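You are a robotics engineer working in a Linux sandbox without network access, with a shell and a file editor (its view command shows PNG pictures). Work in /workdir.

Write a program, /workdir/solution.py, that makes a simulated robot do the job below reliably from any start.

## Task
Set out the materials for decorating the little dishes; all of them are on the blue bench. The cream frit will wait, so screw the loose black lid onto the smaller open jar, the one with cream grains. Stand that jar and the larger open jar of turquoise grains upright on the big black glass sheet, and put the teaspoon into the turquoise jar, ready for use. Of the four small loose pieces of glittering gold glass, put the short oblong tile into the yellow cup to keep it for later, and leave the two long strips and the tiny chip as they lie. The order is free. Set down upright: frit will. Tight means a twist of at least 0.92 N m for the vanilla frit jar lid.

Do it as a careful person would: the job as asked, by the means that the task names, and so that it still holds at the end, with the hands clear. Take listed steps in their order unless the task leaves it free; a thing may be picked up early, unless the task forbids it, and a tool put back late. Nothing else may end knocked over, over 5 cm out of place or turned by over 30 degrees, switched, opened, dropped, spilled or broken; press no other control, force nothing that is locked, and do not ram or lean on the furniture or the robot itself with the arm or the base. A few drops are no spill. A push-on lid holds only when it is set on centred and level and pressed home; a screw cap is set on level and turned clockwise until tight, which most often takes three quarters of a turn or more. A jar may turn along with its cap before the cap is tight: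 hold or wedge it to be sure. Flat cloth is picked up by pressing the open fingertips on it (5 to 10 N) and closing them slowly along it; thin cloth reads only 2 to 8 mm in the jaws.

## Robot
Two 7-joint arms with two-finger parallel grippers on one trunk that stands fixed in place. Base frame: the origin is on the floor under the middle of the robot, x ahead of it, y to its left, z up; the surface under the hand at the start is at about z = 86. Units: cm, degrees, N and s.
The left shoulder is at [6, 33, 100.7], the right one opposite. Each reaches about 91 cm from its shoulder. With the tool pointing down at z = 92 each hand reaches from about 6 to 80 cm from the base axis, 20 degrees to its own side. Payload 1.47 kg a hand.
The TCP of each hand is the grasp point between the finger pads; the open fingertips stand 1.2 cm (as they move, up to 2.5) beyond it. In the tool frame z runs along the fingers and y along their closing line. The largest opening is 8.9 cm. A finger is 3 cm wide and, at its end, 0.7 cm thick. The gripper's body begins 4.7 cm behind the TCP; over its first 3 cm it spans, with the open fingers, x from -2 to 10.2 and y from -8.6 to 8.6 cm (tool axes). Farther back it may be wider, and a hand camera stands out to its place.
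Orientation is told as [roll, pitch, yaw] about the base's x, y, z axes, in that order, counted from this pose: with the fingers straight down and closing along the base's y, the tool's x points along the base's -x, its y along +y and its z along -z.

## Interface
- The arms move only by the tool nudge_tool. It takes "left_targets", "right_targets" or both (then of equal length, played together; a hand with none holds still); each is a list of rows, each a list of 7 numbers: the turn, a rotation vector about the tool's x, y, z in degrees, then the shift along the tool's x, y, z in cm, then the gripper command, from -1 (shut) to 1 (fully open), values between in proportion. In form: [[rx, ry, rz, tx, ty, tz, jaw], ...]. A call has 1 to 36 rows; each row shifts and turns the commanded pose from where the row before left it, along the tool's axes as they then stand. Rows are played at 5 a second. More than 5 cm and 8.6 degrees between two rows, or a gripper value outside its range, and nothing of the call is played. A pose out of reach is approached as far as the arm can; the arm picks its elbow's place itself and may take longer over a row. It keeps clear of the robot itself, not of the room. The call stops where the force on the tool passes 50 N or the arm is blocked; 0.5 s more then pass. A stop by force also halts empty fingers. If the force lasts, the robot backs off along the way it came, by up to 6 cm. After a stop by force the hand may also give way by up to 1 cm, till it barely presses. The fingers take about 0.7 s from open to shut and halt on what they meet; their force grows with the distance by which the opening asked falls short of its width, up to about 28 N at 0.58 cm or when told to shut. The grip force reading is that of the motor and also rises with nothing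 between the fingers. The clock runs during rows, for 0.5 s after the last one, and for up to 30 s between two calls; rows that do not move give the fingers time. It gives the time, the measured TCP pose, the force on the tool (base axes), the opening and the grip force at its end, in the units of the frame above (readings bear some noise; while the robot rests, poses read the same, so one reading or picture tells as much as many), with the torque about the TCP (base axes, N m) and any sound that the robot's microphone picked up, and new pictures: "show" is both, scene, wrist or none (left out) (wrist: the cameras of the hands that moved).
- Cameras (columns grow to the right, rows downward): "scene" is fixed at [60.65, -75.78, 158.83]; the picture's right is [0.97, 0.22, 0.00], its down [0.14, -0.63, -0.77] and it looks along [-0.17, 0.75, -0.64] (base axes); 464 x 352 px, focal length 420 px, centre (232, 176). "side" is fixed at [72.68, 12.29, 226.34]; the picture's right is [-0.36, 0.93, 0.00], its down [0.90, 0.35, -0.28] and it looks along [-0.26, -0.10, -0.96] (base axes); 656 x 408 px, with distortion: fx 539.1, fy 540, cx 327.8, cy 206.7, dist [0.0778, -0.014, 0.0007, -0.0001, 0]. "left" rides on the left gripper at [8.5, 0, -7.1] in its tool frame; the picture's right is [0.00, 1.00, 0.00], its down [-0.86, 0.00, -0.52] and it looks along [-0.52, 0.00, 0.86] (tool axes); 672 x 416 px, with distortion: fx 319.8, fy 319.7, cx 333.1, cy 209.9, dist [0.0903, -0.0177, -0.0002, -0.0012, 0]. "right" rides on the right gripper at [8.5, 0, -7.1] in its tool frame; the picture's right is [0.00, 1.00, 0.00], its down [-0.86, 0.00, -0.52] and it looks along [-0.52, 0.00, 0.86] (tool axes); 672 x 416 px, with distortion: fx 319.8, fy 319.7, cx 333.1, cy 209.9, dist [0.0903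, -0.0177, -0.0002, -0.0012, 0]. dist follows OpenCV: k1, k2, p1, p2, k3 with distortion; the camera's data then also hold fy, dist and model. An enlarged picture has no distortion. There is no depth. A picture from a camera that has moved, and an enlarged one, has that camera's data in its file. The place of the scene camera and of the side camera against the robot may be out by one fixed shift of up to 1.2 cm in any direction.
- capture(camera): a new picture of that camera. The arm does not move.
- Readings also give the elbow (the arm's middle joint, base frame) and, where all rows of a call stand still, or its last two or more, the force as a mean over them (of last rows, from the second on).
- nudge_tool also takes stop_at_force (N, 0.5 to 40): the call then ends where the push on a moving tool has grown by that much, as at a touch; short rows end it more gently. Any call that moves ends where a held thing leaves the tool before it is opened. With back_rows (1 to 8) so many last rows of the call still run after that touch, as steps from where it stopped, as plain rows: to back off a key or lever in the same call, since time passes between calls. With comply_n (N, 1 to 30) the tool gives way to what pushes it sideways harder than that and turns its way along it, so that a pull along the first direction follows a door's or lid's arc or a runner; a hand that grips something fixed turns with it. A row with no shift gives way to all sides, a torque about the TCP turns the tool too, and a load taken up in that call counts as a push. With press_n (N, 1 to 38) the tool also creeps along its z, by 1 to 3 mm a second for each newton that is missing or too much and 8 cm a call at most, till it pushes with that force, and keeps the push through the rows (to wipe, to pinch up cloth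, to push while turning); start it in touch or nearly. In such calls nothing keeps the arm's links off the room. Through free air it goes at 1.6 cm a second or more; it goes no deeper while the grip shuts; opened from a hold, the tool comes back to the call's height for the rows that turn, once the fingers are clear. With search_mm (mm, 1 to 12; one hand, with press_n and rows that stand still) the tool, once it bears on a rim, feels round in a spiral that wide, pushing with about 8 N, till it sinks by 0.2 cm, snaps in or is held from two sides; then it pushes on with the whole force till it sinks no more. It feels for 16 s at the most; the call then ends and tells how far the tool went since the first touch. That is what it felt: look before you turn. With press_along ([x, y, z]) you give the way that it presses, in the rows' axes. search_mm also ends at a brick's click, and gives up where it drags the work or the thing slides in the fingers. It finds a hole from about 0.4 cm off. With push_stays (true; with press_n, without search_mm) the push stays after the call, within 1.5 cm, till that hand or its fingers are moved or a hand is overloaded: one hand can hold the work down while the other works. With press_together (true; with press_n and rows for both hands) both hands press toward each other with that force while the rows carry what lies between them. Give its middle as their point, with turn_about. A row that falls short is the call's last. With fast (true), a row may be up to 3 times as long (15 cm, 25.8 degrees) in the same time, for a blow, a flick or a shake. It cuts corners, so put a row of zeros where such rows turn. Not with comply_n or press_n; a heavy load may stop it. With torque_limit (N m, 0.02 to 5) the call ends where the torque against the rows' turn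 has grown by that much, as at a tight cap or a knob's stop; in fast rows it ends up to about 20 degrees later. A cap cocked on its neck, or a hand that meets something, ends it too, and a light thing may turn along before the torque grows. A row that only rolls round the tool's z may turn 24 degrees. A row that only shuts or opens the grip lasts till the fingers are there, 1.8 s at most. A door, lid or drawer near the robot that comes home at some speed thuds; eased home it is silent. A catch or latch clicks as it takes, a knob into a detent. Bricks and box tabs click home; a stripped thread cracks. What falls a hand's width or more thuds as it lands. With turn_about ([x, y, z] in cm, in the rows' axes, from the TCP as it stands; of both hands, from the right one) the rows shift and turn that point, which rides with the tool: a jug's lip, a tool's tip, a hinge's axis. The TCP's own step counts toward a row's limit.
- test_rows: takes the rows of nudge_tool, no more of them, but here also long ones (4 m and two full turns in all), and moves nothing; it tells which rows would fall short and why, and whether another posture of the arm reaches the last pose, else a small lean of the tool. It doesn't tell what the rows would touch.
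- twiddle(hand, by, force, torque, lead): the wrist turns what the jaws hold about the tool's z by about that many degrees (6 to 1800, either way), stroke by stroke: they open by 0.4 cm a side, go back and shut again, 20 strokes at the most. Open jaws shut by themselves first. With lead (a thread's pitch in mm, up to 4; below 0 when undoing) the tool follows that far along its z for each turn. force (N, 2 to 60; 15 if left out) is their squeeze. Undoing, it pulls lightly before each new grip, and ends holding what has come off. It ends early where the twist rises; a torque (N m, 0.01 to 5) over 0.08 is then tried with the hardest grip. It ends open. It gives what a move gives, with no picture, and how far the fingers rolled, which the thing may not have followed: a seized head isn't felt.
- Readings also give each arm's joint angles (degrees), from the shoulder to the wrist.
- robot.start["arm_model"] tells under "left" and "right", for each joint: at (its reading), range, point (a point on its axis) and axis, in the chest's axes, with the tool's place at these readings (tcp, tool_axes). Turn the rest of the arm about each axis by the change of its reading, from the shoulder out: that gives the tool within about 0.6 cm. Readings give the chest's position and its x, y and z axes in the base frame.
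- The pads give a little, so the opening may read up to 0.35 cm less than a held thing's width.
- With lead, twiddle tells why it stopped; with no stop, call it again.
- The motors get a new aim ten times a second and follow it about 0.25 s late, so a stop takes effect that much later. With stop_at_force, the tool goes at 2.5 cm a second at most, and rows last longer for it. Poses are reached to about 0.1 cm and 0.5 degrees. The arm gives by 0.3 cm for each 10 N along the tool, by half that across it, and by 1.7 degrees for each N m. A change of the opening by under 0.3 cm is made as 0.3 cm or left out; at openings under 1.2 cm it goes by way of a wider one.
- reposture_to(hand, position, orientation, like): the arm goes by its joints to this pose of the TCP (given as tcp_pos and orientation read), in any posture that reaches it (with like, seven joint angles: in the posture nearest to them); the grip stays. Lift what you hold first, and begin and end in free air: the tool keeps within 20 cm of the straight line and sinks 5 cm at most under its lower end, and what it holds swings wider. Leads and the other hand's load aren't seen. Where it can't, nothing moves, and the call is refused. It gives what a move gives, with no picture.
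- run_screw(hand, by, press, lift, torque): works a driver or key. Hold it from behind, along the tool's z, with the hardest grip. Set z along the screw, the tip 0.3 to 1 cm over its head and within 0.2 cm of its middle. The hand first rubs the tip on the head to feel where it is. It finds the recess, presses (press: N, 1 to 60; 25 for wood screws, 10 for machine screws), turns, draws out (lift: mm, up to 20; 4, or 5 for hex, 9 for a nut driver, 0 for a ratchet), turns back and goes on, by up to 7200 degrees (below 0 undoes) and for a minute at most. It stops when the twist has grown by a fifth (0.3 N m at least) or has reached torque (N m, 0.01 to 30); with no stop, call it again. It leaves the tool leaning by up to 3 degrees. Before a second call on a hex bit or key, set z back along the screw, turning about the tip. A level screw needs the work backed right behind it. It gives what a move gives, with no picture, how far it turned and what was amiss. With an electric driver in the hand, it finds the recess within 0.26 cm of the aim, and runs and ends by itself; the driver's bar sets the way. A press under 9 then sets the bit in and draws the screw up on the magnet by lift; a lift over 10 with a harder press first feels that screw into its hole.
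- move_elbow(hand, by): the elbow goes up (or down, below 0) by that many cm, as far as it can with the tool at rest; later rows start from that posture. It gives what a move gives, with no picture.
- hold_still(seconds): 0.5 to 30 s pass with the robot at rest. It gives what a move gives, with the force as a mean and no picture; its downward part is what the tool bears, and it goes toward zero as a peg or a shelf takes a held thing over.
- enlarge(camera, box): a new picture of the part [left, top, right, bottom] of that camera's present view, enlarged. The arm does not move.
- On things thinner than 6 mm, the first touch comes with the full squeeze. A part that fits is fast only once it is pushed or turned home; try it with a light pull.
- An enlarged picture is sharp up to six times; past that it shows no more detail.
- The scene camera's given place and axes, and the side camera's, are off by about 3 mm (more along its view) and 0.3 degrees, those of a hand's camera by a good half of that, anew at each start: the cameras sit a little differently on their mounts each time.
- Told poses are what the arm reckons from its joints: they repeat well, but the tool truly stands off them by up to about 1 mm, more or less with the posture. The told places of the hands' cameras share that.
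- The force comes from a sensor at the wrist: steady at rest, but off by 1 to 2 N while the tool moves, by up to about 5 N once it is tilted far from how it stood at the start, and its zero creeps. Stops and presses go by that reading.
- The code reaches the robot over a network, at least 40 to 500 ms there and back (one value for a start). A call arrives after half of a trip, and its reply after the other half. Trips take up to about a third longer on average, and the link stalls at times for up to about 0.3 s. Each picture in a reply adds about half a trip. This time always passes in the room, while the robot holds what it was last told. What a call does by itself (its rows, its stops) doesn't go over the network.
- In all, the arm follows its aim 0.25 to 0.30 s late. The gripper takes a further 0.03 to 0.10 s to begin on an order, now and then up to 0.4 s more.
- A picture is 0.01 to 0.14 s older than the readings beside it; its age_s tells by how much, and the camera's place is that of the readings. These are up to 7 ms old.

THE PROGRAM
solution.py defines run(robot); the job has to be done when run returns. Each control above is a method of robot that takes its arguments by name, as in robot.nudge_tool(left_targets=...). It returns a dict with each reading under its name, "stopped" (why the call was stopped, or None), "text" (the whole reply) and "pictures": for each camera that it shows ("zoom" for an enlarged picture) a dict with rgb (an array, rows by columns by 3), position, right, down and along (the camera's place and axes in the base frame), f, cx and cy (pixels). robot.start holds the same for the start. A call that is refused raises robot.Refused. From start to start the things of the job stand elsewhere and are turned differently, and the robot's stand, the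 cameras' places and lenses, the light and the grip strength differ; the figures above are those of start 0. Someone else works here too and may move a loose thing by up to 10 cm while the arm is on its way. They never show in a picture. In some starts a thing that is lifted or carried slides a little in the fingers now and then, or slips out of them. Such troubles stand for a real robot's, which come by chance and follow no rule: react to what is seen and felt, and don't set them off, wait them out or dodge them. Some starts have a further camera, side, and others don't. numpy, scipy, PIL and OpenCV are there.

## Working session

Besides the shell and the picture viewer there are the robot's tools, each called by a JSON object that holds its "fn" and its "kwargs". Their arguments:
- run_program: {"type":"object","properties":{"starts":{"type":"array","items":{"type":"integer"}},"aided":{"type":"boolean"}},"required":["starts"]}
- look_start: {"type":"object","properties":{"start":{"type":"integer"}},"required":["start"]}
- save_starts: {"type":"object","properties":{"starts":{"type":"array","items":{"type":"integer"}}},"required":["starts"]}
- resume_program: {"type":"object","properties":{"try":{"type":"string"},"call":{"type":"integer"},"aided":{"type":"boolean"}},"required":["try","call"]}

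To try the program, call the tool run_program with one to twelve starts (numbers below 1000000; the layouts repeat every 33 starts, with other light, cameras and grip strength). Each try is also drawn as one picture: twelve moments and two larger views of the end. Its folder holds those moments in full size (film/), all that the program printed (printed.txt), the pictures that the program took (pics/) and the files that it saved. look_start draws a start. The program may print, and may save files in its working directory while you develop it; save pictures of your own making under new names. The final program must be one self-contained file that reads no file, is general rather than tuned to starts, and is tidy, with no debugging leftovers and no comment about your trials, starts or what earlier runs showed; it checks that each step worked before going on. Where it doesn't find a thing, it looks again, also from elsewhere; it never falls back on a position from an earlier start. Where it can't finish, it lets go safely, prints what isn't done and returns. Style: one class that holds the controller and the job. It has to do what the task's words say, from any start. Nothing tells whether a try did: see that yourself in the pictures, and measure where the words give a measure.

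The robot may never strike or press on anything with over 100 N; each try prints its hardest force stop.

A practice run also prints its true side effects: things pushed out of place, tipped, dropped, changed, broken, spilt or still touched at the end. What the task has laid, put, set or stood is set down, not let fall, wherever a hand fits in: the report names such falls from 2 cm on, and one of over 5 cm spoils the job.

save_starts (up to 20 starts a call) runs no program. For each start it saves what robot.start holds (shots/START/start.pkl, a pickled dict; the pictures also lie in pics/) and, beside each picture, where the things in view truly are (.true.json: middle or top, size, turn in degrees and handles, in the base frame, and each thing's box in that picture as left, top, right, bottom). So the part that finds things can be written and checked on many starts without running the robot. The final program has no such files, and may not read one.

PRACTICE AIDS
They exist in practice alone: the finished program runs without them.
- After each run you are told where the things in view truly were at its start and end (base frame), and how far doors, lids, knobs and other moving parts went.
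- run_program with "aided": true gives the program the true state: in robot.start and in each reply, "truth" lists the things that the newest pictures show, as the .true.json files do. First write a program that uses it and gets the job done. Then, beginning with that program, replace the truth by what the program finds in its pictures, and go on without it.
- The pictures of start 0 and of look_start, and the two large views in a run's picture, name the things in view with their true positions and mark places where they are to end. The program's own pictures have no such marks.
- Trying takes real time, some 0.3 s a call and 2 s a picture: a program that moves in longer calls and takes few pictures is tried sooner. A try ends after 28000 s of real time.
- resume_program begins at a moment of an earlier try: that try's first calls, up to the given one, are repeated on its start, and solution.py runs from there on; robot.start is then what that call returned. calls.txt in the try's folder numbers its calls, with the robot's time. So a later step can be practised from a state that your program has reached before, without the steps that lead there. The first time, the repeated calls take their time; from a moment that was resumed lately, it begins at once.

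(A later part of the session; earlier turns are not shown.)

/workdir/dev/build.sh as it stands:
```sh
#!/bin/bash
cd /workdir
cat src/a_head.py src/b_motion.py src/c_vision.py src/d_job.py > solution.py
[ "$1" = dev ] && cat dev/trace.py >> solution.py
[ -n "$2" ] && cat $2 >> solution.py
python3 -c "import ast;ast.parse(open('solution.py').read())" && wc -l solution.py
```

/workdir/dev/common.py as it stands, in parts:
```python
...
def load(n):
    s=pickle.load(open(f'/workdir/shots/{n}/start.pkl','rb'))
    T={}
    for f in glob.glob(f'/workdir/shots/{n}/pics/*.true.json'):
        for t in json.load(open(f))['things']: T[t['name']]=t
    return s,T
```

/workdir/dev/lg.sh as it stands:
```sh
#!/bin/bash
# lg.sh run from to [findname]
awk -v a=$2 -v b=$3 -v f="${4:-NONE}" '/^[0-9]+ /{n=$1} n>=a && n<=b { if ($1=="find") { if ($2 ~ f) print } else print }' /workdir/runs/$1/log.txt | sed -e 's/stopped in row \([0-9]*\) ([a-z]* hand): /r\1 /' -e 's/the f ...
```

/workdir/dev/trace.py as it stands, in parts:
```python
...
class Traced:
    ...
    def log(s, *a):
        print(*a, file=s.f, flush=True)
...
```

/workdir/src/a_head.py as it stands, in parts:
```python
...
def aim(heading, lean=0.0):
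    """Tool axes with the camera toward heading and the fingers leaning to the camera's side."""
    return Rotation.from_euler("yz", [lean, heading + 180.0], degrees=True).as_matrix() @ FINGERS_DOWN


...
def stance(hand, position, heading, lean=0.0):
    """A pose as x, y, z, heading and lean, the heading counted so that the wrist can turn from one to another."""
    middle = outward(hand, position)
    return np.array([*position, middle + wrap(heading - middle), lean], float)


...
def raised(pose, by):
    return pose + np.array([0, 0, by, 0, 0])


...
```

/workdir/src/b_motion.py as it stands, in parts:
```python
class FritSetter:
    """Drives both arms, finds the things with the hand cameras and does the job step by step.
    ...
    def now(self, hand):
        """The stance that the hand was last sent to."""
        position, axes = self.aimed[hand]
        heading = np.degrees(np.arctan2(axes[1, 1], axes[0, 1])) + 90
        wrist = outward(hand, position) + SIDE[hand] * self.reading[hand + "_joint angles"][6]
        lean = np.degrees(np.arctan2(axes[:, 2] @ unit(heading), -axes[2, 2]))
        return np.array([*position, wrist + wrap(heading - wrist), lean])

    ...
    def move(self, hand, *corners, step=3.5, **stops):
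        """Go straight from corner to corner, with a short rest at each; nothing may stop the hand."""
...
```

```bash
cd /workdir && grep -v "find " runs/023_start108/log.txt | grep -B3 -A1 -E "out of reach|FREE" | sed -e 's/ F=.*w=/ w=/' -e 's/approached as far as the arm can//' | cut -c1-190 | head -70;  grep "twist_tight" runs/023_start104/log.txt | sed -e 's/p=.*o=/o=/' | cut -c1-170
```

```text
36 95.1 take_round>grasp>set_jaws r n2 p=[42.06,-17.02,97.33] o=[0.2,-0.4,-6.1] w=6.44 g=28.2 q7=-148 
37 96.1 carry>take_round>grasp r n1 p=[42.05,-17.02,97.34] o=[0.2,-0.4,-6.1] w=6.44 g=27.9 q7=-148 
38 98.2 stand_turquoise>carry r n4 p=[42.08,-16.92,99.26] o=[0.1,-0.3,-6.1] w=0.0 g=23.2 q7=-148 STOP stopped in row 4 (right hand): the held thing left the tool; the commanded pose is now t
FREE HANDS
39 99.4 withdraw>release>set_jaws r n2 p=[42.08,-16.92,99.26] o=[0.1,-0.3,-6.0] w=1.21 g=0.1 q7=-148 
--
67 164.0 take_spoon>pinch>grasp r n1 p=[42.65,-47.68,88.95] o=[-0.2,29.9,103.5] w=0.83 g=27.5 q7=101 
68 165.6 put_spoon>take_spoon>pinch r n4 p=[42.65,-47.68,90.75] o=[-0.2,29.9,103.6] w=0.83 g=27.9 q7=98 
69 168.4 put_spoon>skim r n36 p=[46.01,-37.54,90.73] o=[-0.2,29.9,103.5] w=0.0 g=22.0 q7=109 STOP stopped in row 11 (right hand): the held thing left the tool; the commanded pose is now th
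FREE HANDS
70 169.6 withdraw>release>set_jaws r n2 p=[46.01,-37.53,90.74] o=[-0.2,29.9,103.6] w=1.21 g=0.0 q7=109 
--
112 start_lid>locate>sight capture {'camera': 'left'} 
113 279.7 start_lid>seat_lid l n8 p=[30.76,0.96,97.74] o=[0.2,0.0,-81.7] w=6.6 g=26.1 q7=160 
114 281.1 start_lid>seat_lid l n3 p=[30.75,0.95,97.75] o=[0.2,0.0,-81.7] w=6.6 g=26.3 q7=160 
FREE HANDS
115 284.7 free_hands>put_back>fly l n14 p=[40.98,13.87,97.69] o=[0.2,0.0,-78.1] w=6.6 g=26.4 q7=146 
--
190 482.4 stand_vanilla>carry>fly l n36 p=[43.83,14.0,98.99] o=[0.1,0.0,47.6] w=6.65 g=26.9 q7=-104 
191 491.8 stand_vanilla>carry>fly l n36 p=[62.21,12.72,98.92] o=[0.0,-0.1,47.6] w=6.65 g=27.9 q7=-117 
192 496.5 stand_vanilla>carry>fly l n25 p=[70.57,10.0,98.36] o=[0.0,-0.1,47.6] w=6.65 g=27.9 q7=-115 
     | left hand out of reach, : row 17 (row 17: the arm is stretched; short by 0.4 cm and 0.0 degrees)
193 497.7 stand_vanilla>carry>fly r n0 p=[36.06,-61.93,120.22] o=[-0.2,0.6,45.1] w=8.87 g=0.0 q7=92 
FREE HANDS
194 505.7 free_hands>put_back>fly l n36 p=[30.4,1.09,102.1] o=[-0.1,0.5,47.6] w=6.65 g=28.2 q7=-82 
--
210 541.8 stand_vanilla>carry>fly l n36 p=[44.27,14.08,99.03] o=[-0.2,-0.4,47.1] w=6.65 g=27.6 q7=-106 
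211 551.1 stand_vanilla>carry>fly l n36 p=[62.81,12.88,99.1] o=[-0.2,-0.4,47.0] w=6.65 g=27.5 q7=-116 
212 555.8 stand_vanilla>carry>fly l n25 p=[70.57,10.4,98.76] o=[0.0,-0.3,47.1] w=6.65 g=27.7 q7=-115 
     | left hand out of reach, : row 16 (row 16: the arm is stretched; short by 0.6 cm and 0.0 degrees)
213 557.1 stand_vanilla>carry>fly r n0 p=[35.97,-61.97,120.01] o=[-0.1,-0.1,45.1] w=8.87 g=0.0 q7=91 
FREE HANDS
214 565.1 free_hands>put_back>fly l n36 p=[30.38,0.88,98.8] o=[0.1,0.1,47.4] w=6.65 g=28.0 q7=-82 
--
230 600.8 stand_vanilla>carry>fly l n36 p=[43.99,14.06,98.98] o=[-0.2,0.3,47.3] w=6.65 g=27.6 q7=-106 
231 610.2 stand_vanilla>carry>fly l n36 p=[62.42,12.9,98.97] o=[-0.1,0.3,47.3] w=6.65 g=27.5 q7=-115 
232 614.9 stand_vanilla>carry>fly l n25 p=[70.64,10.25,98.58] o=[-0.3,0.2,47.2] w=6.65 g=27.3 q7=-115 
     | left hand out of reach, : row 17 (row 17: the arm is stretched; short by 0.7 cm and 0.0 degrees)
233 616.2 stand_vanilla>carry>fly r n0 p=[35.99,-61.98,119.99] o=[-0.1,-0.1,45.1] w=8.87 g=0.1 q7=91 
FREE HANDS
234 624.2 free_hands>put_back>fly l n36 p=[30.33,0.82,98.55] o=[0.1,0.0,47.3] w=6.65 g=27.9 q7=-82 
--
250 658.9 stand_vanilla>carry>fly l n36 p=[43.97,13.96,99.08] o=[-0.1,0.0,46.5] w=6.65 g=28.3 q7=-107 
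251 668.3 stand_vanilla>carry>fly l n36 p=[62.44,12.75,99.04] o=[-0.1,0.0,46.5] w=6.65 g=28.1 q7=-115 
252 673.0 stand_vanilla>carry>fly l n25 p=[70.52,10.03,98.64] o=[-0.1,0.0,46.4] w=6.65 g=27.8 q7=-115 
     | left hand out of reach, : row 17 (row 17: the arm is stretched; short by 0.8 cm and 0.0 degrees)
253 674.2 stand_vanilla>carry>fly r n0 p=[35.99,-61.98,119.99] o=[-0.1,-0.1,45.1] w=8.87 g=0.0 q7=91 
FREE HANDS
254 682.2 free_hands>put_back>fly l n36 p=[30.42,0.73,98.51] o=[0.3,-0.1,47.4] w=6.65 g=27.7 q7=-82 
--
270 717.3 stand_vanilla>carry>fly l n36 p=[43.99,14.03,99.02] o=[-0.3,0.0,47.2] w=6.65 g=27.7 q7=-106 
271 726.7 stand_vanilla>carry>fly l n36 p=[62.49,12.87,99.1] o=[-0.3,0.0,47.1] w=6.65 g=28.1 q7=-115 
272 731.4 stand_vanilla>carry>fly l n25 p=[70.69,10.18,98.62] o=[-0.4,-0.1,47.1] w=6.65 g=27.6 q7=-114 
     | left hand out of reach, : row 17 (row 17: the arm is stretched; short by 0.7 cm and 0.0 degrees)
273 732.6 stand_vanilla>carry>fly r n0 p=[36.01,-61.98,120.0] o=[-0.1,-0.1,45.1] w=8.87 g=0.2 q7=91 
FREE HANDS
274 740.6 free_hands>put_back>fly l n36 p=[30.48,0.73,98.62] o=[0.2,0.0,47.1] w=6.65 g=27.2 q7=-83 
--
290 775.6 stand_vanilla>carry>fly l n36 p=[44.07,13.95,99.02] o=[-0.1,0.0,47.1] w=6.65 g=27.3 q7=-106 
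291 785.0 stand_vanilla>carry>fly l n36 p=[62.53,12.96,99.05] o=[-0.1,0.0,47.1] w=6.65 g=28.1 q7=-114 
292 789.8 stand_vanilla>carry>fly l n25 p=[70.6,10.31,98.67] o=[-0.2,-0.1,47.0] w=6.65 g=27.7 q7=-114 
     | left hand out of reach, : row 16 (row 16: the arm is stretched; short by 0.3 cm and 0.0 degrees)
293 791.0 stand_vanilla>carry>fly r n0 p=[36.01,-61.98,120.0] o=[-0.1,-0.1,45.1] w=8.87 g=0.1 q7=91 
FREE HANDS
294 799.0 free_hands>put_back>fly l n36 p=[30.53,0.59,98.68] o=[0.1,0.3,47.5] w=6.65 g=27.5 q7=-83 
--
308 823.1 carry>take_round>grasp l n1 p=[30.54,0.5,95.69] o=[-0.2,0.0,47.0] w=6.65 g=28.1 q7=-83 
309 824.7 stand_vanilla>carry l n4 p=[30.52,0.52,97.46] o=[-0.2,0.0,47.0] w=6.65 g=27.4 q7=-83 
310 828.9 stand_vanilla>carry>fly l n36 p=[35.16,4.96,99.01] o=[-0.3,0.0,47.0] w=0.03 g=3.3 q7=-91 STOP stopped in row 15 (left hand): the held thing left the tool; the commanded pose is now
FREE HANDS
111 257.8 tighten_lid>twist_tight>set_jaws l n2 o=[-0.2,-0.4,-74.8] F=[-3.1,0.2,2.1] M=[0.0,0.15,-0.01] w=6.59 g=28.0 q7=89 
112 259.6 tighten_lid>twist_tight l n6 o=[-0.1,-0.4,-89.6] F=[-2.5,0.1,2.6] M=[-0.02,0.36,0.03] w=6.59 g=27.7 q7=74 
113 261.4 tighten_lid>twist_tight l n6 o=[-0.1,-0.3,-104.8] F=[-3.0,0.1,3.0] M=[0.04,0.35,0.04] w=6.59 g=27.3 q7=59 
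114 263.2 tighten_lid>twist_tight l n6 o=[-0.1,-0.2,-119.5] F=[-2.7,0.2,2.9] M=[0.04,0.25,0.02] w=6.59 g=28.0 q7=44 
115 265.0 tighten_lid>twist_tight l n6 o=[-0.1,0.0,-134.7] F=[-2.7,0.0,3.6] M=[0.06,0.29,0.04] w=6.59 g=28.1 q7=29 
116 267.0 twist_tight>release>set_jaws l n2 o=[-0.1,0.0,-134.7] F=[-0.1,0.0,0.0] M=[0.0,0.0,-0.02] w=7.8 g=0.1 q7=29 
117 269.4 tighten_lid>twist_tight l n9 o=[0.3,-0.1,-74.7] F=[0.3,0.1,-0.1] M=[-0.03,0.06,-0.01] w=7.8 g=0.0 q7=89 
118 270.6 tighten_lid>twist_tight>set_jaws l n2 o=[-0.1,-0.2,-74.8] F=[-2.6,-1.7,0.1] M=[-0.04,0.08,0.02] w=6.59 g=27.8 q7=89 
119 272.4 tighten_lid>twist_tight l n6 o=[-0.1,-0.2,-89.6] F=[-3.5,-0.2,0.6] M=[0.0,0.15,0.05] w=6.59 g=27.8 q7=74 
120 274.2 tighten_lid>twist_tight l n6 o=[0.1,-0.2,-104.7] F=[-3.5,-0.5,0.6] M=[0.03,0.19,0.04] w=6.59 g=28.1 q7=59 
121 276.0 tighten_lid>twist_tight l n6 o=[0.1,-0.2,-119.6] F=[-3.5,-0.7,0.7] M=[0.03,0.22,0.08] w=6.59 g=27.6 q7=44 
122 277.8 tighten_lid>twist_tight l n6 o=[0.2,-0.1,-132.9] F=[-1.5,-1.9,0.6] M=[-0.06,0.2,0.99] w=6.59 g=28.0 q7=31 
123 279.0 twist_tight>release>set_jaws l n2 o=[0.2,-0.1,-135.0] F=[0.1,0.2,-0.3] M=[-0.04,0.02,-0.02] w=7.8 g=0.1 q7=29 
124 281.6 tighten_lid>twist_tight l n10 o=[0.3,-0.1,-74.7] F=[0.1,0.1,-0.3] M=[-0.03,0.02,-0.02] w=7.8 g=0.1 q7=89 
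125 283.3 tighten_lid>twist_tight>set_jaws l n2 o=[0.0,-0.2,-74.7] F=[-3.2,-0.2,2.4] M=[0.02,0.13,0.0] w=6.64 g=27.5 q7=89 
126 284.5 tighten_lid>twist_tight l n3 o=[0.0,-0.2,-76.3] F=[-1.7,-2.2,2.1] M=[0.02,0.0,0.77] w=6.64 g=28.2 q7=87 
127 285.7 tighten_lid>twist_tight l n3 o=[0.0,-0.2,-79.4] F=[-2.2,-1.8,2.0] M=[0.03,0.06,0.7] w=6.64 g=27.7 q7=84 
128 286.9 tighten_lid>twist_tight l n3 o=[0.1,-0.2,-82.4] F=[-0.2,2.1,2.6] M=[0.02,0.03,0.86] w=6.64 g=28.0 q7=81 
129 288.1 twist_tight>release>set_jaws l n2 o=[0.1,-0.2,-83.9] F=[-0.1,-0.1,-0.1] M=[0.01,-0.01,-0.02] w=7.88 g=0.1 q7=80 
```

View /workdir/runs/023_start108/film.png

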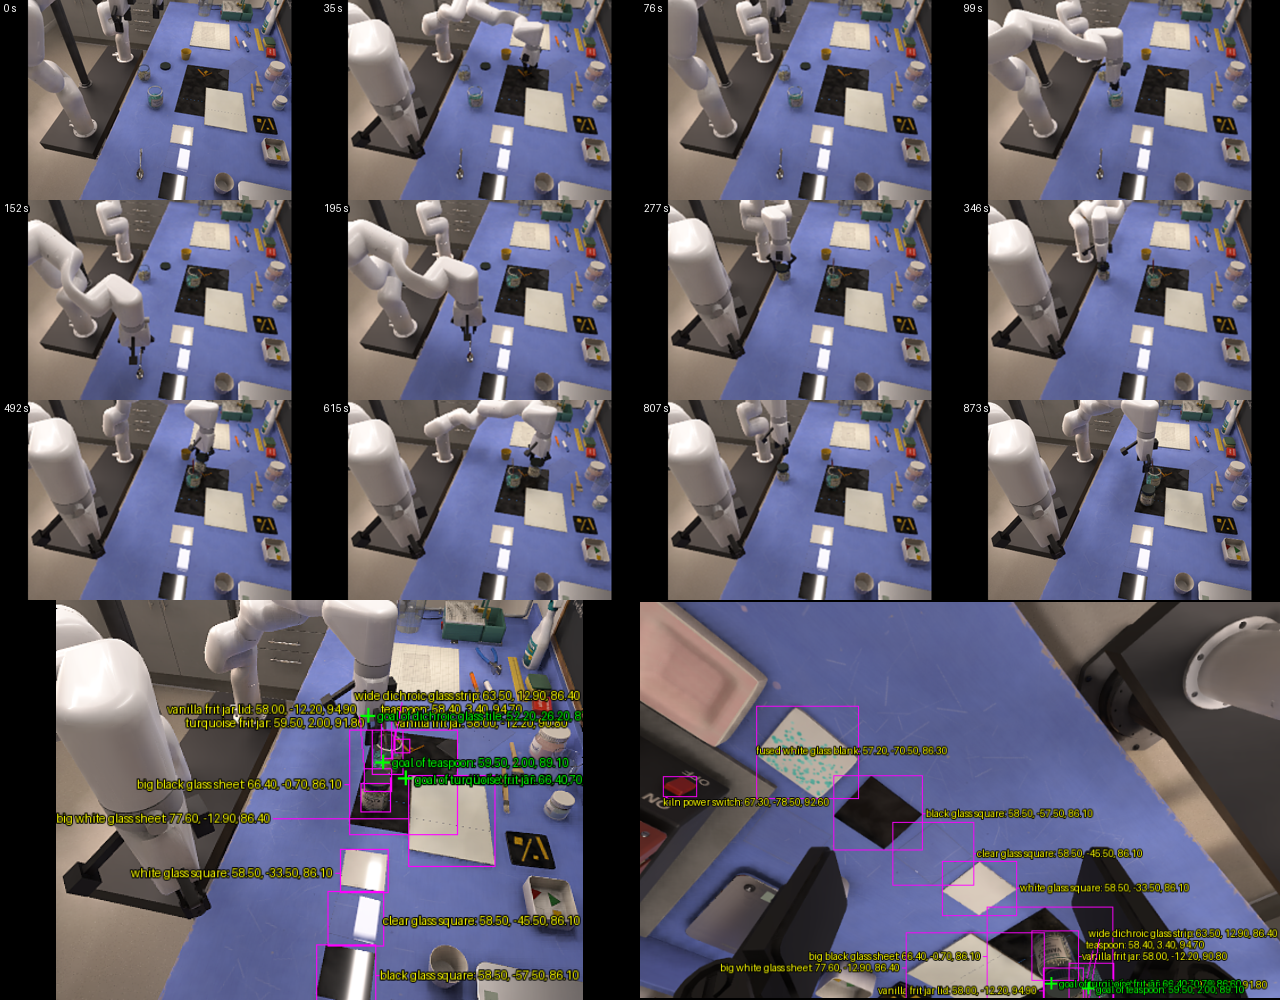

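```bash
cd /workdir && cat > dev/x_elbow.py <<'E'


def run(robot):
    job = FritSetter(robot); hand = "right"; job.opening[hand] = 1.65; job.opening["left"] = 1.16
    def show(t): print(t, job.reading[hand + "_joint angles"], job.reading[hand + "_elbow"], job.reading[hand + "_tcp_pos"], [l for l in job.reading["text"].split("\n") if not l.startswith(("left_", "right_", "chest", "clock"))])
    show("start")
    for by in (3, -3, -4, -4):
        job.reading = robot.move_elbow(hand=hand, by=by); show(by)
    pose = job.now(hand)
    try:
        job.move(hand, pose - np.array([*5 * aim(*pose[3:])[:, 2], 0, 0]), step=1.0); show("back")
        job.move(hand, raised(job.now(hand), 5)); show("up")
        job.move(hand, stance(hand, (59, -14.7, 110), job.now(hand)[3])); show("upright")
        job.move(hand, stance(hand, (35, -12, 127), 180)); show("vp")
    except RuntimeError as e:
        show(e)
E
dev/build.sh dev dev/x_elbow.py; python - <<'E'
import pickle,glob,numpy as np
for f in sorted(glob.glob('/workdir/runs/023_start107/v*_right.pkl'))[:9]:
    r=pickle.load(open(f,'rb'))['rep']; print(f[-14:-10], np.round(r['right_tcp_pos']), np.round(r['right_joint angles']), np.round(r['right_elbow']))
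E
```

```text
1224 solution.py
v000 [ 35. -17. 121.] [  68.  -26.  -26.   98.  -12.  105. -139.] [  5. -42. 129.]
v028 [ 35. -12. 127.] [  55.  -10.  -15.   76.   -3.  114. -141.] [  7. -34. 130.]
v031 [ 38. -19. 105.] [ 24. -25.  -0. 127.  -0.  78.  30.] [ -1. -36. 130.]
v033 [ 38. -19. 105.] [  59.  -30.  -28.  127.  -14.   80. -137.] [  3. -43. 128.]
v044 [ 59. -15. 105.] [  50.   20.  -39.   82.   12.   82. -162.] [ 18. -25. 127.]
v048 [ 36. -45. 100.] [ 28. -40. -39. 138. -25.  76. -85.] [ -6. -43. 126.]
v057 [ 59. -15. 106.] [ 152.  -29. -115.   80.  -26.   87.  -74.] [ 23. -37. 125.]
v088 [ 35. -12. 127.] [  69.  -11.  -26.   75.   -5.  115. -139.] [  8. -35. 130.]
v090 [ 45. -18. 122.] [ 52.  -5. -29.  79.  -2. 105. -67.] [  9. -33. 130.]
```

{"fn": "resume_program", "kwargs": {"try": "023_start107", "call": 64}}

```text
start 107: the program ran to its end; ended at 173 s after 6 calls; force stops 0; side effects: none; picture: runs/024_start107/film.png
truly, at the start (base frame, cm): dichroic glass tile middle [66.3, 13.7, 86.4], turned -123.0 degrees; frit cup middle [55.8, 34.3, 88.8], turned -17.0 degrees; vanilla frit jar middle [28.6, -3.9, 90.5], turned -71.0 degrees; big black glass sheet middle [66.4, -0.7, 86.1], turned -90.0 degrees; turquoise frit jar middle [38.2, -19.1, 91.5], turned -96.0 degrees; teaspoon middle [36.2, -45.2, 86.7], turned 87.0 degrees; vanilla frit jar lid middle [41.0, 14.0, 86.8], turned -90.0 degrees; white glass square middle [58.5, -33.5, 86.1], turned -88.0 degrees
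truly, at the end (base frame, cm): dichroic glass tile middle [55.8, 34.2, 86.5], turned -117.0 degrees; frit cup middle [56.0, 34.5, 88.8], turned -18.0 degrees; vanilla frit jar middle [28.6, -3.9, 90.5], turned -71.0 degrees; big black glass sheet middle [66.4, -0.7, 86.1], turned -90.0 degrees; turquoise frit jar middle [59.1, -14.4, 91.8], turned -96.0 degrees; teaspoon middle [59.7, -16.3, 95.2], turned 113.0 degrees; big white glass sheet middle [77.6, -12.9, 86.4], turned -90.0 degrees; white glass square middle [58.5, -33.5, 86.1], turned -88.0 degrees; small dichroic glass chip middle [66.3, 11.7, 86.4], turned 166.0 degrees; thin dichroic glass strip middle [67.5, 11.5, 86.4], turned 45.0 degrees; wide dichroic glass strip middle [63.5, 12.9, 86.4], turned 129.0 degrees; vanilla frit jar lid middle [41.0, 14.0, 86.8], turned -90.0 degrees; clear glass square middle [58.5, -45.5, 86.1], turned -93.0 degrees; narrow glue brush middle [92.5, 0.1, 86.4], turned -92.0 degrees; fused black glass blank middle [96.5, -19.5, 86.3], turned -86.0 degrees; clear glass strip middle [65.0, 59.5, 86.9], turned -87.0 degrees
truly, parts that move: kiln power switch turns from -13 (shut) to 13 (open) degrees: -13 at the start, -13 to -13 on the way, -13 at the end
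start [175.2, -64.2, -87.3, 78.7, -101.5, 136.0, -50.3] [32.61, -29.98, 113.69] [58.1, -12.02, 101.61] []
3 [175.2, -62.9, -88.9, 78.6, -99.7, 134.7, -50.0] [32.4, -29.9, 114.21] [58.1, -12.02, 101.62] ['right hand out of reach, approached as far as the arm can: row 1']
-3 [175.3, -64.2, -87.3, 78.7, -101.5, 136.0, -50.3] [32.58, -29.89, 113.7] [58.09, -12.01, 101.6] ['right hand out of reach, approached as far as the arm can: row 1']
-4 [175.3, -64.2, -87.4, 78.7, -101.5, 136.0, -50.3] [32.58, -29.89, 113.7] [58.1, -12.01, 101.61] ['right hand out of reach, approached as far as the arm can: row 1']
-4 [175.3, -64.2, -87.4, 78.7, -101.5, 136.0, -50.3] [32.58, -29.89, 113.7] [58.1, -12.01, 101.61] ['right hand out of reach, approached as far as the arm can: row 1']
the right hand fell short of its aim [175.3, -64.1, -87.3, 78.6, -101.4, 136.0, -50.4] [32.58, -29.89, 113.7] [58.12, -12.02, 101.71] []
```

```bash
cd /workdir && W=150 dev/lg.sh 023_start107 47 57 | sed -e 's/ F=.*w=/ w=/'; cat > dev/x_elbow.py <<'E'


def run(robot):
    job = FritSetter(robot); hand = "right"; job.opening[hand] = 0; job.opening["left"] = 1.16
    def show(t): print(t, job.reading["clock"], np.round(job.reading[hand + "_joint angles"]), np.round(job.reading[hand + "_elbow"]), job.reading[hand + "_tcp_pos"], [l[:90] for l in job.reading["text"].split("\n") if not l.startswith(("left_", "right_", "chest", "clock"))])
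    show("start")
    start = job.now(hand)
    mid = start.copy(); mid[:2] = 50, -26
    end = stance(hand, (59.1, -14.4, 105.5), 108.6)
    def go(pose, n):
        for p in np.linspace(job.now(hand), pose, n + 1)[1:]:
            job.move(hand, p); show("  ")
    job.reading = robot.move_elbow(hand=hand, by=20); show("elbow")
    go(mid, 3)
    job.reading = robot.move_elbow(hand=hand, by=20); show("elbow")
    go(raised(mid, 15), 2)
    go(end, 2)
    job.reading = robot.move_elbow(hand=hand, by=20); show("elbow")
    go(stance(hand, (40, -20, 108), 108.6), 2)
    go(stance(hand, (40, -20, 108), -120), 4)
    job.reading = robot.move_elbow(hand=hand, by=20); show("elbow")
    go(stance(hand, (59, -14, 105), -120), 3)
E
dev/build.sh dev dev/x_elbow.py
```

```text
47 125.0 L>s>fly r n15 p=[36.41,-45.25,99.93] o=[0.1,0.1,-93.3] w=2.83 g=0.1 q7=-85 
48 take_spoon>L>s CAP 
49 129.5 put_spoon>take_spoon>pinch r n12 p=[35.95,-48.83,90.36] o=[0.0,30.0,-93.3] w=2.83 g=0.1 q7=-109 
50 130.9 put_spoon>take_spoon>pinch r n3 p=[35.95,-48.84,90.37] o=[0.1,30.0,-93.3] w=2.83 g=0.1 q7=-109 
51 134.5 take_spoon>pinch>touch_down r n17 p=[36.0,-48.84,88.84] o=[0.0,30.0,-93.3] w=2.83 g=0.0 q7=-110 STOP r14 
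52 136.2 pinch>grasp>set_jaws r n2 p=[36.0,-48.84,88.85] o=[0.1,30.1,-93.3] w=0.84 g=27.9 q7=-110 
53 137.2 take_spoon>pinch>grasp r n1 p=[36.0,-48.84,88.85] o=[0.1,30.1,-93.3] w=0.84 g=27.6 q7=-110 
54 138.8 put_spoon>take_spoon>pinch r n4 p=[36.01,-48.83,90.66] o=[0.1,30.0,-93.3] w=0.84 g=28.1 q7=-109 
55 145.3 put_spoon>skim r n28 p=[50.87,-26.93,90.77] o=[0.2,29.9,-93.3] w=0.84 g=27.8 q7=-91 
56 148.5 L>s>fly r n12 p=[59.05,-14.81,105.57] o=[0.2,0.0,-71.0] w=0.84 g=28.2 q7=-74 
57 put_spoon>L>s CAP 
1230 solution.py
```

{"fn": "resume_program", "kwargs": {"try": "023_start107", "call": 54}}

```text
start 107: the program ran to its end; ended at 175 s after 20 calls; force stops 0; side effects: frit spoon is still touched; picture: runs/025_start107/film.png
truly, at the start (base frame, cm): dichroic glass tile middle [66.3, 13.7, 86.4], turned -123.0 degrees; frit cup middle [55.8, 34.3, 88.8], turned -17.0 degrees; vanilla frit jar middle [28.6, -3.9, 90.5], turned -71.0 degrees; big black glass sheet middle [66.4, -0.7, 86.1], turned -90.0 degrees; turquoise frit jar middle [38.2, -19.1, 91.5], turned -96.0 degrees; teaspoon middle [36.2, -45.2, 86.7], turned 87.0 degrees; vanilla frit jar lid middle [41.0, 14.0, 86.8], turned -90.0 degrees; white glass square middle [58.5, -33.5, 86.1], turned -88.0 degrees
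truly, at the end (base frame, cm): dichroic glass tile middle [55.8, 34.2, 86.5], turned -117.0 degrees; frit cup middle [56.0, 34.5, 88.8], turned -18.0 degrees; vanilla frit jar middle [28.6, -3.9, 90.5], turned -71.0 degrees; big black glass sheet middle [66.4, -0.7, 86.1], turned -90.0 degrees; turquoise frit jar middle [59.1, -14.4, 91.8], turned -96.0 degrees; teaspoon middle [58.1, -15.8, 101.4], turned -120.0 degrees; big white glass sheet middle [77.6, -12.9, 86.4], turned -90.0 degrees; white glass square middle [58.5, -33.5, 86.1], turned -88.0 degrees; small dichroic glass chip middle [66.3, 11.7, 86.4], turned 166.0 degrees; thin dichroic glass strip middle [67.5, 11.5, 86.4], turned 45.0 degrees; wide dichroic glass strip middle [63.5, 12.9, 86.4], turned 129.0 degrees; clear glass square middle [58.5, -45.5, 86.1], turned -93.0 degrees; vanilla frit jar lid middle [41.0, 14.0, 86.8], turned -90.0 degrees; narrow glue brush middle [92.5, 0.1, 86.4], turned -92.0 degrees; fused black glass blank middle [96.5, -19.5, 86.3], turned -86.0 degrees; clear glass strip middle [65.0, 59.5, 86.9], turned -87.0 degrees
truly, parts that move: kiln power switch turns from -13 (shut) to 13 (open) degrees: -13 at the start, -13 to -13 on the way, -13 at the end
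]
elbow 146.5 [  39.    1.  -43.  130.   38.   56. -114.] [ 12. -33. 130.] [50.07, -26.04, 90.67] ['right hand out of reach, approached as far as the arm can: row 1']
   148.2 [  38.   -7.  -41.  125.   28.   64. -103.] [  8. -36. 130.] [50.08, -26.1, 98.25] ["right joints allow a turn about the tool's z of: [280.0, -70.0]"]
   149.8 [ 37. -11. -39. 116.  24.  73. -96.] [  7. -37. 130.] [50.09, -26.08, 105.73] ["right joints allow a turn about the tool's z of: [270.0, -150.0]"]
   151.8 [ 41.   5. -35.  99.  18.  78. -95.] [ 13. -31. 130.] [54.61, -20.27, 105.62] ["right joints allow a turn about the tool's z of: [270.0, -80.0]"]
   153.8 [ 44.  19. -31.  80.  10.  83. -95.] [ 18. -25. 127.] [59.21, -14.5, 105.58] ["right joints allow a turn about the tool's z of: [290.0, -80.0]"]
elbow 155.0 [ 44.  19. -31.  80.  10.  83. -95.] [ 18. -25. 127.] [59.2, -14.5, 105.55] ['right hand out of reach, approached as far as the arm can: row 1']
   156.6 [ 50.  -4. -29. 104.  -2.  79. -87.] [ 10. -33. 130.] [49.67, -17.3, 106.81] ["right joints allow a turn about the tool's z of: [260.0, -90.0]"]
   158.3 [ 53. -25. -25. 120. -11.  83. -77.] [  3. -41. 129.] [40.1, -20.05, 108.03] ["right joints allow a turn about the tool's z of: [270.0, -160.0]"]
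   160.9 [ 41. -23. -16. 120.  -6.  82. -24.] [  2. -39. 130.] [40.11, -20.05, 108.08] ["right joints allow a turn about the tool's z of: [210.0, -220.0]"]
   163.6 [ 32. -22.  -9. 120.  -4.  82.  30.] [  1. -37. 130.] [40.12, -20.09, 108.06] ["right joints allow a turn about the tool's z of: [150.0, -270.0]"]
   166.2 [ 23. -22.  -2. 120.  -1.  82.  85.] [  0. -36. 130.] [40.11, -20.1, 108.1] ["right joints allow a turn about the tool's z of: [100.0, -330.0]"]
   169.0 [ 13. -22.   6. 120.   2.  82. 138.] [ -0. -34. 130.] [40.1, -20.06, 108.04] ["right joints allow a turn about the tool's z of: [40.0, -360.0]"]
elbow 170.2 [ 13. -22.   6. 120.   2.  82. 138.] [ -0. -34. 130.] [40.11, -20.06, 108.04] ['right hand out of reach, approached as far as the arm can: row 1']
   171.6 [ 12.  -9.   8. 110.   1.  79. 139.] [  6. -32. 130.] [46.52, -18.06, 107.03] ["right joints allow a turn about the tool's z of: [30.0, -320.0]"]
   173.0 [ 12.   4.   8.  98.  -1.  79. 140.] [ 13. -31. 130.] [52.78, -16.1, 106.07] ["right joints allow a turn about the tool's z of: [30.0, -310.0]"]
   174.5 [ 13.  17.   8.  81.  -3.  82. 141.] [ 19. -29. 127.] [59.1, -14.11, 105.07] ["right joints allow a turn about the tool's z of: [30.0, -340.0]"]
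```

```bash
cd /workdir && head -8 runs/025_start107/printed.txt | cut -c1-130; python - <<'E'
import pickle,glob,numpy as np,re
for d in sorted(glob.glob('runs/023_*')):
    out=[]; prev=None
    for l in open(d+'/log.txt'):
        if ' capture ' not in l: continue
        n=int(l.split()[0]); f=glob.glob(d+f'/v{n:03d}_*.pkl')[0]; h='left' if 'left' in f else 'right'
        q=np.round(pickle.load(open(f,'rb'))['rep'][h+'_joint angles'][:3]).astype(int).tolist()
        w=l.split()[1]
        tag={'stand_turquoise>locate>sight':'T','stand_vanilla>locate>sight':'V','put_spoon>locate>sight':'S','take_tile>locate>sight':'t'}.get(w)
        if tag and not (out and out[-1][0]==tag): out.append(f"{tag}{prev if tag!='t' else ''}>{q}".replace(' ',''))
        prev=q
    print(d[-3:],*out[:5])
E
```

```text
start 138.8 [  42.  -39.  -78.  136.  -11.   69. -109.] [ -4. -48. 124.] [35.99, -48.82, 90.64] ["right joints allow a turn about 
elbow 140.4 [  22.  -14.  -62.  136.   13.   69. -131.] [  3. -39. 130.] [35.97, -48.79, 90.61] ['right hand out of reach, approac
   142.0 [  27.  -14.  -54.  138.   19.   63. -122.] [  4. -39. 130.] [40.69, -41.19, 90.69] ["right joints allow a turn about the
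   143.7 [  34.   -8.  -48.  136.   28.   58. -117.] [  8. -37. 130.] [45.37, -33.65, 90.68] ["right joints allow a turn about the
   145.4 [  39.    1.  -43.  130.   38.   56. -114.] [ 12. -33. 130.] [50.1, -26.03, 90.67] ["right joints allow a turn about the 
elbow 146.5 [  39.    1.  -43.  130.   38.   56. -114.] [ 12. -33. 130.] [50.07, -26.04, 90.67] ['right hand out of reach, approac
   148.2 [  38.   -7.  -41.  125.   28.   64. -103.] [  8. -36. 130.] [50.08, -26.1, 98.25] ["right joints allow a turn about the 
   149.8 [ 37. -11. -39. 116.  24.  73. -96.] [  7. -37. 130.] [50.09, -26.08, 105.73] ["right joints allow a turn about the tool'
100 t>[34,35,-24] T[56,-24,-28]>[50,18,-38] S[41,-38,-33]>[68,30,-67] V[-27,-31,57]>[-118,-38,123]
101 t>[23,32,-7] T[51,-18,-25]>[41,17,-27] S[25,-30,-27]>[59,23,-52] V[55,1,-2]>[36,28,-13]
102 t>[30,28,-9] T[42,-18,-26]>[40,15,-30] S[14,-40,-33]>[62,22,-60] V[40,11,2]>[32,34,-1]
103 t>[23,37,-2] T[39,-19,-35]>[39,16,-30] S[24,-13,-40]>[17,14,-3] V[49,22,7]>[31,34,2]
104 t>[46,40,-51] T[67,-40,-24]>[54,26,-42] S[42,-39,-47]>[162,-34,-116] V[71,0,-38]>[51,23,-39]
105 t>[-18,49,64] T[37,-28,-33]>[44,18,-31] S[-6,-40,-13]>[12,16,8] V[-83,-42,114]>[-114,-40,113]
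106 t>[30,33,-20] T[27,-15,-8]>[27,21,-4] S[35,-28,8]>[35,20,-15] V[47,-44,-13]>[39,23,-22]
107 t>[28,34,-16] T[59,-30,-28]>[50,20,-39] S[28,-40,-39]>[152,-29,-115] V[98,-12,-36]>[54,33,-43]
108 t>[30,35,-19] T[32,-17,-7]>[34,40,-1] S[22,-14,-34]>[30,39,7] V[36,-14,8]>[40,41,3]
109 t>[45,38,-47] T[60,-29,-23]>[48,24,-33] S[14,-43,-10]>[20,21,5] V[70,2,-28]>[48,26,-34]
110 t>[32,33,-28] T[32,-8,7]>[22,21,2] S[12,-39,4]>[39,22,-20] V[-18,-44,44]>[-116,-34,118]
111 t>[27,39,-8] T[61,-21,-26]>[46,17,-39] S[12,-22,-32]>[22,14,-10] V[57,11,-21]>[41,42,-21]
```

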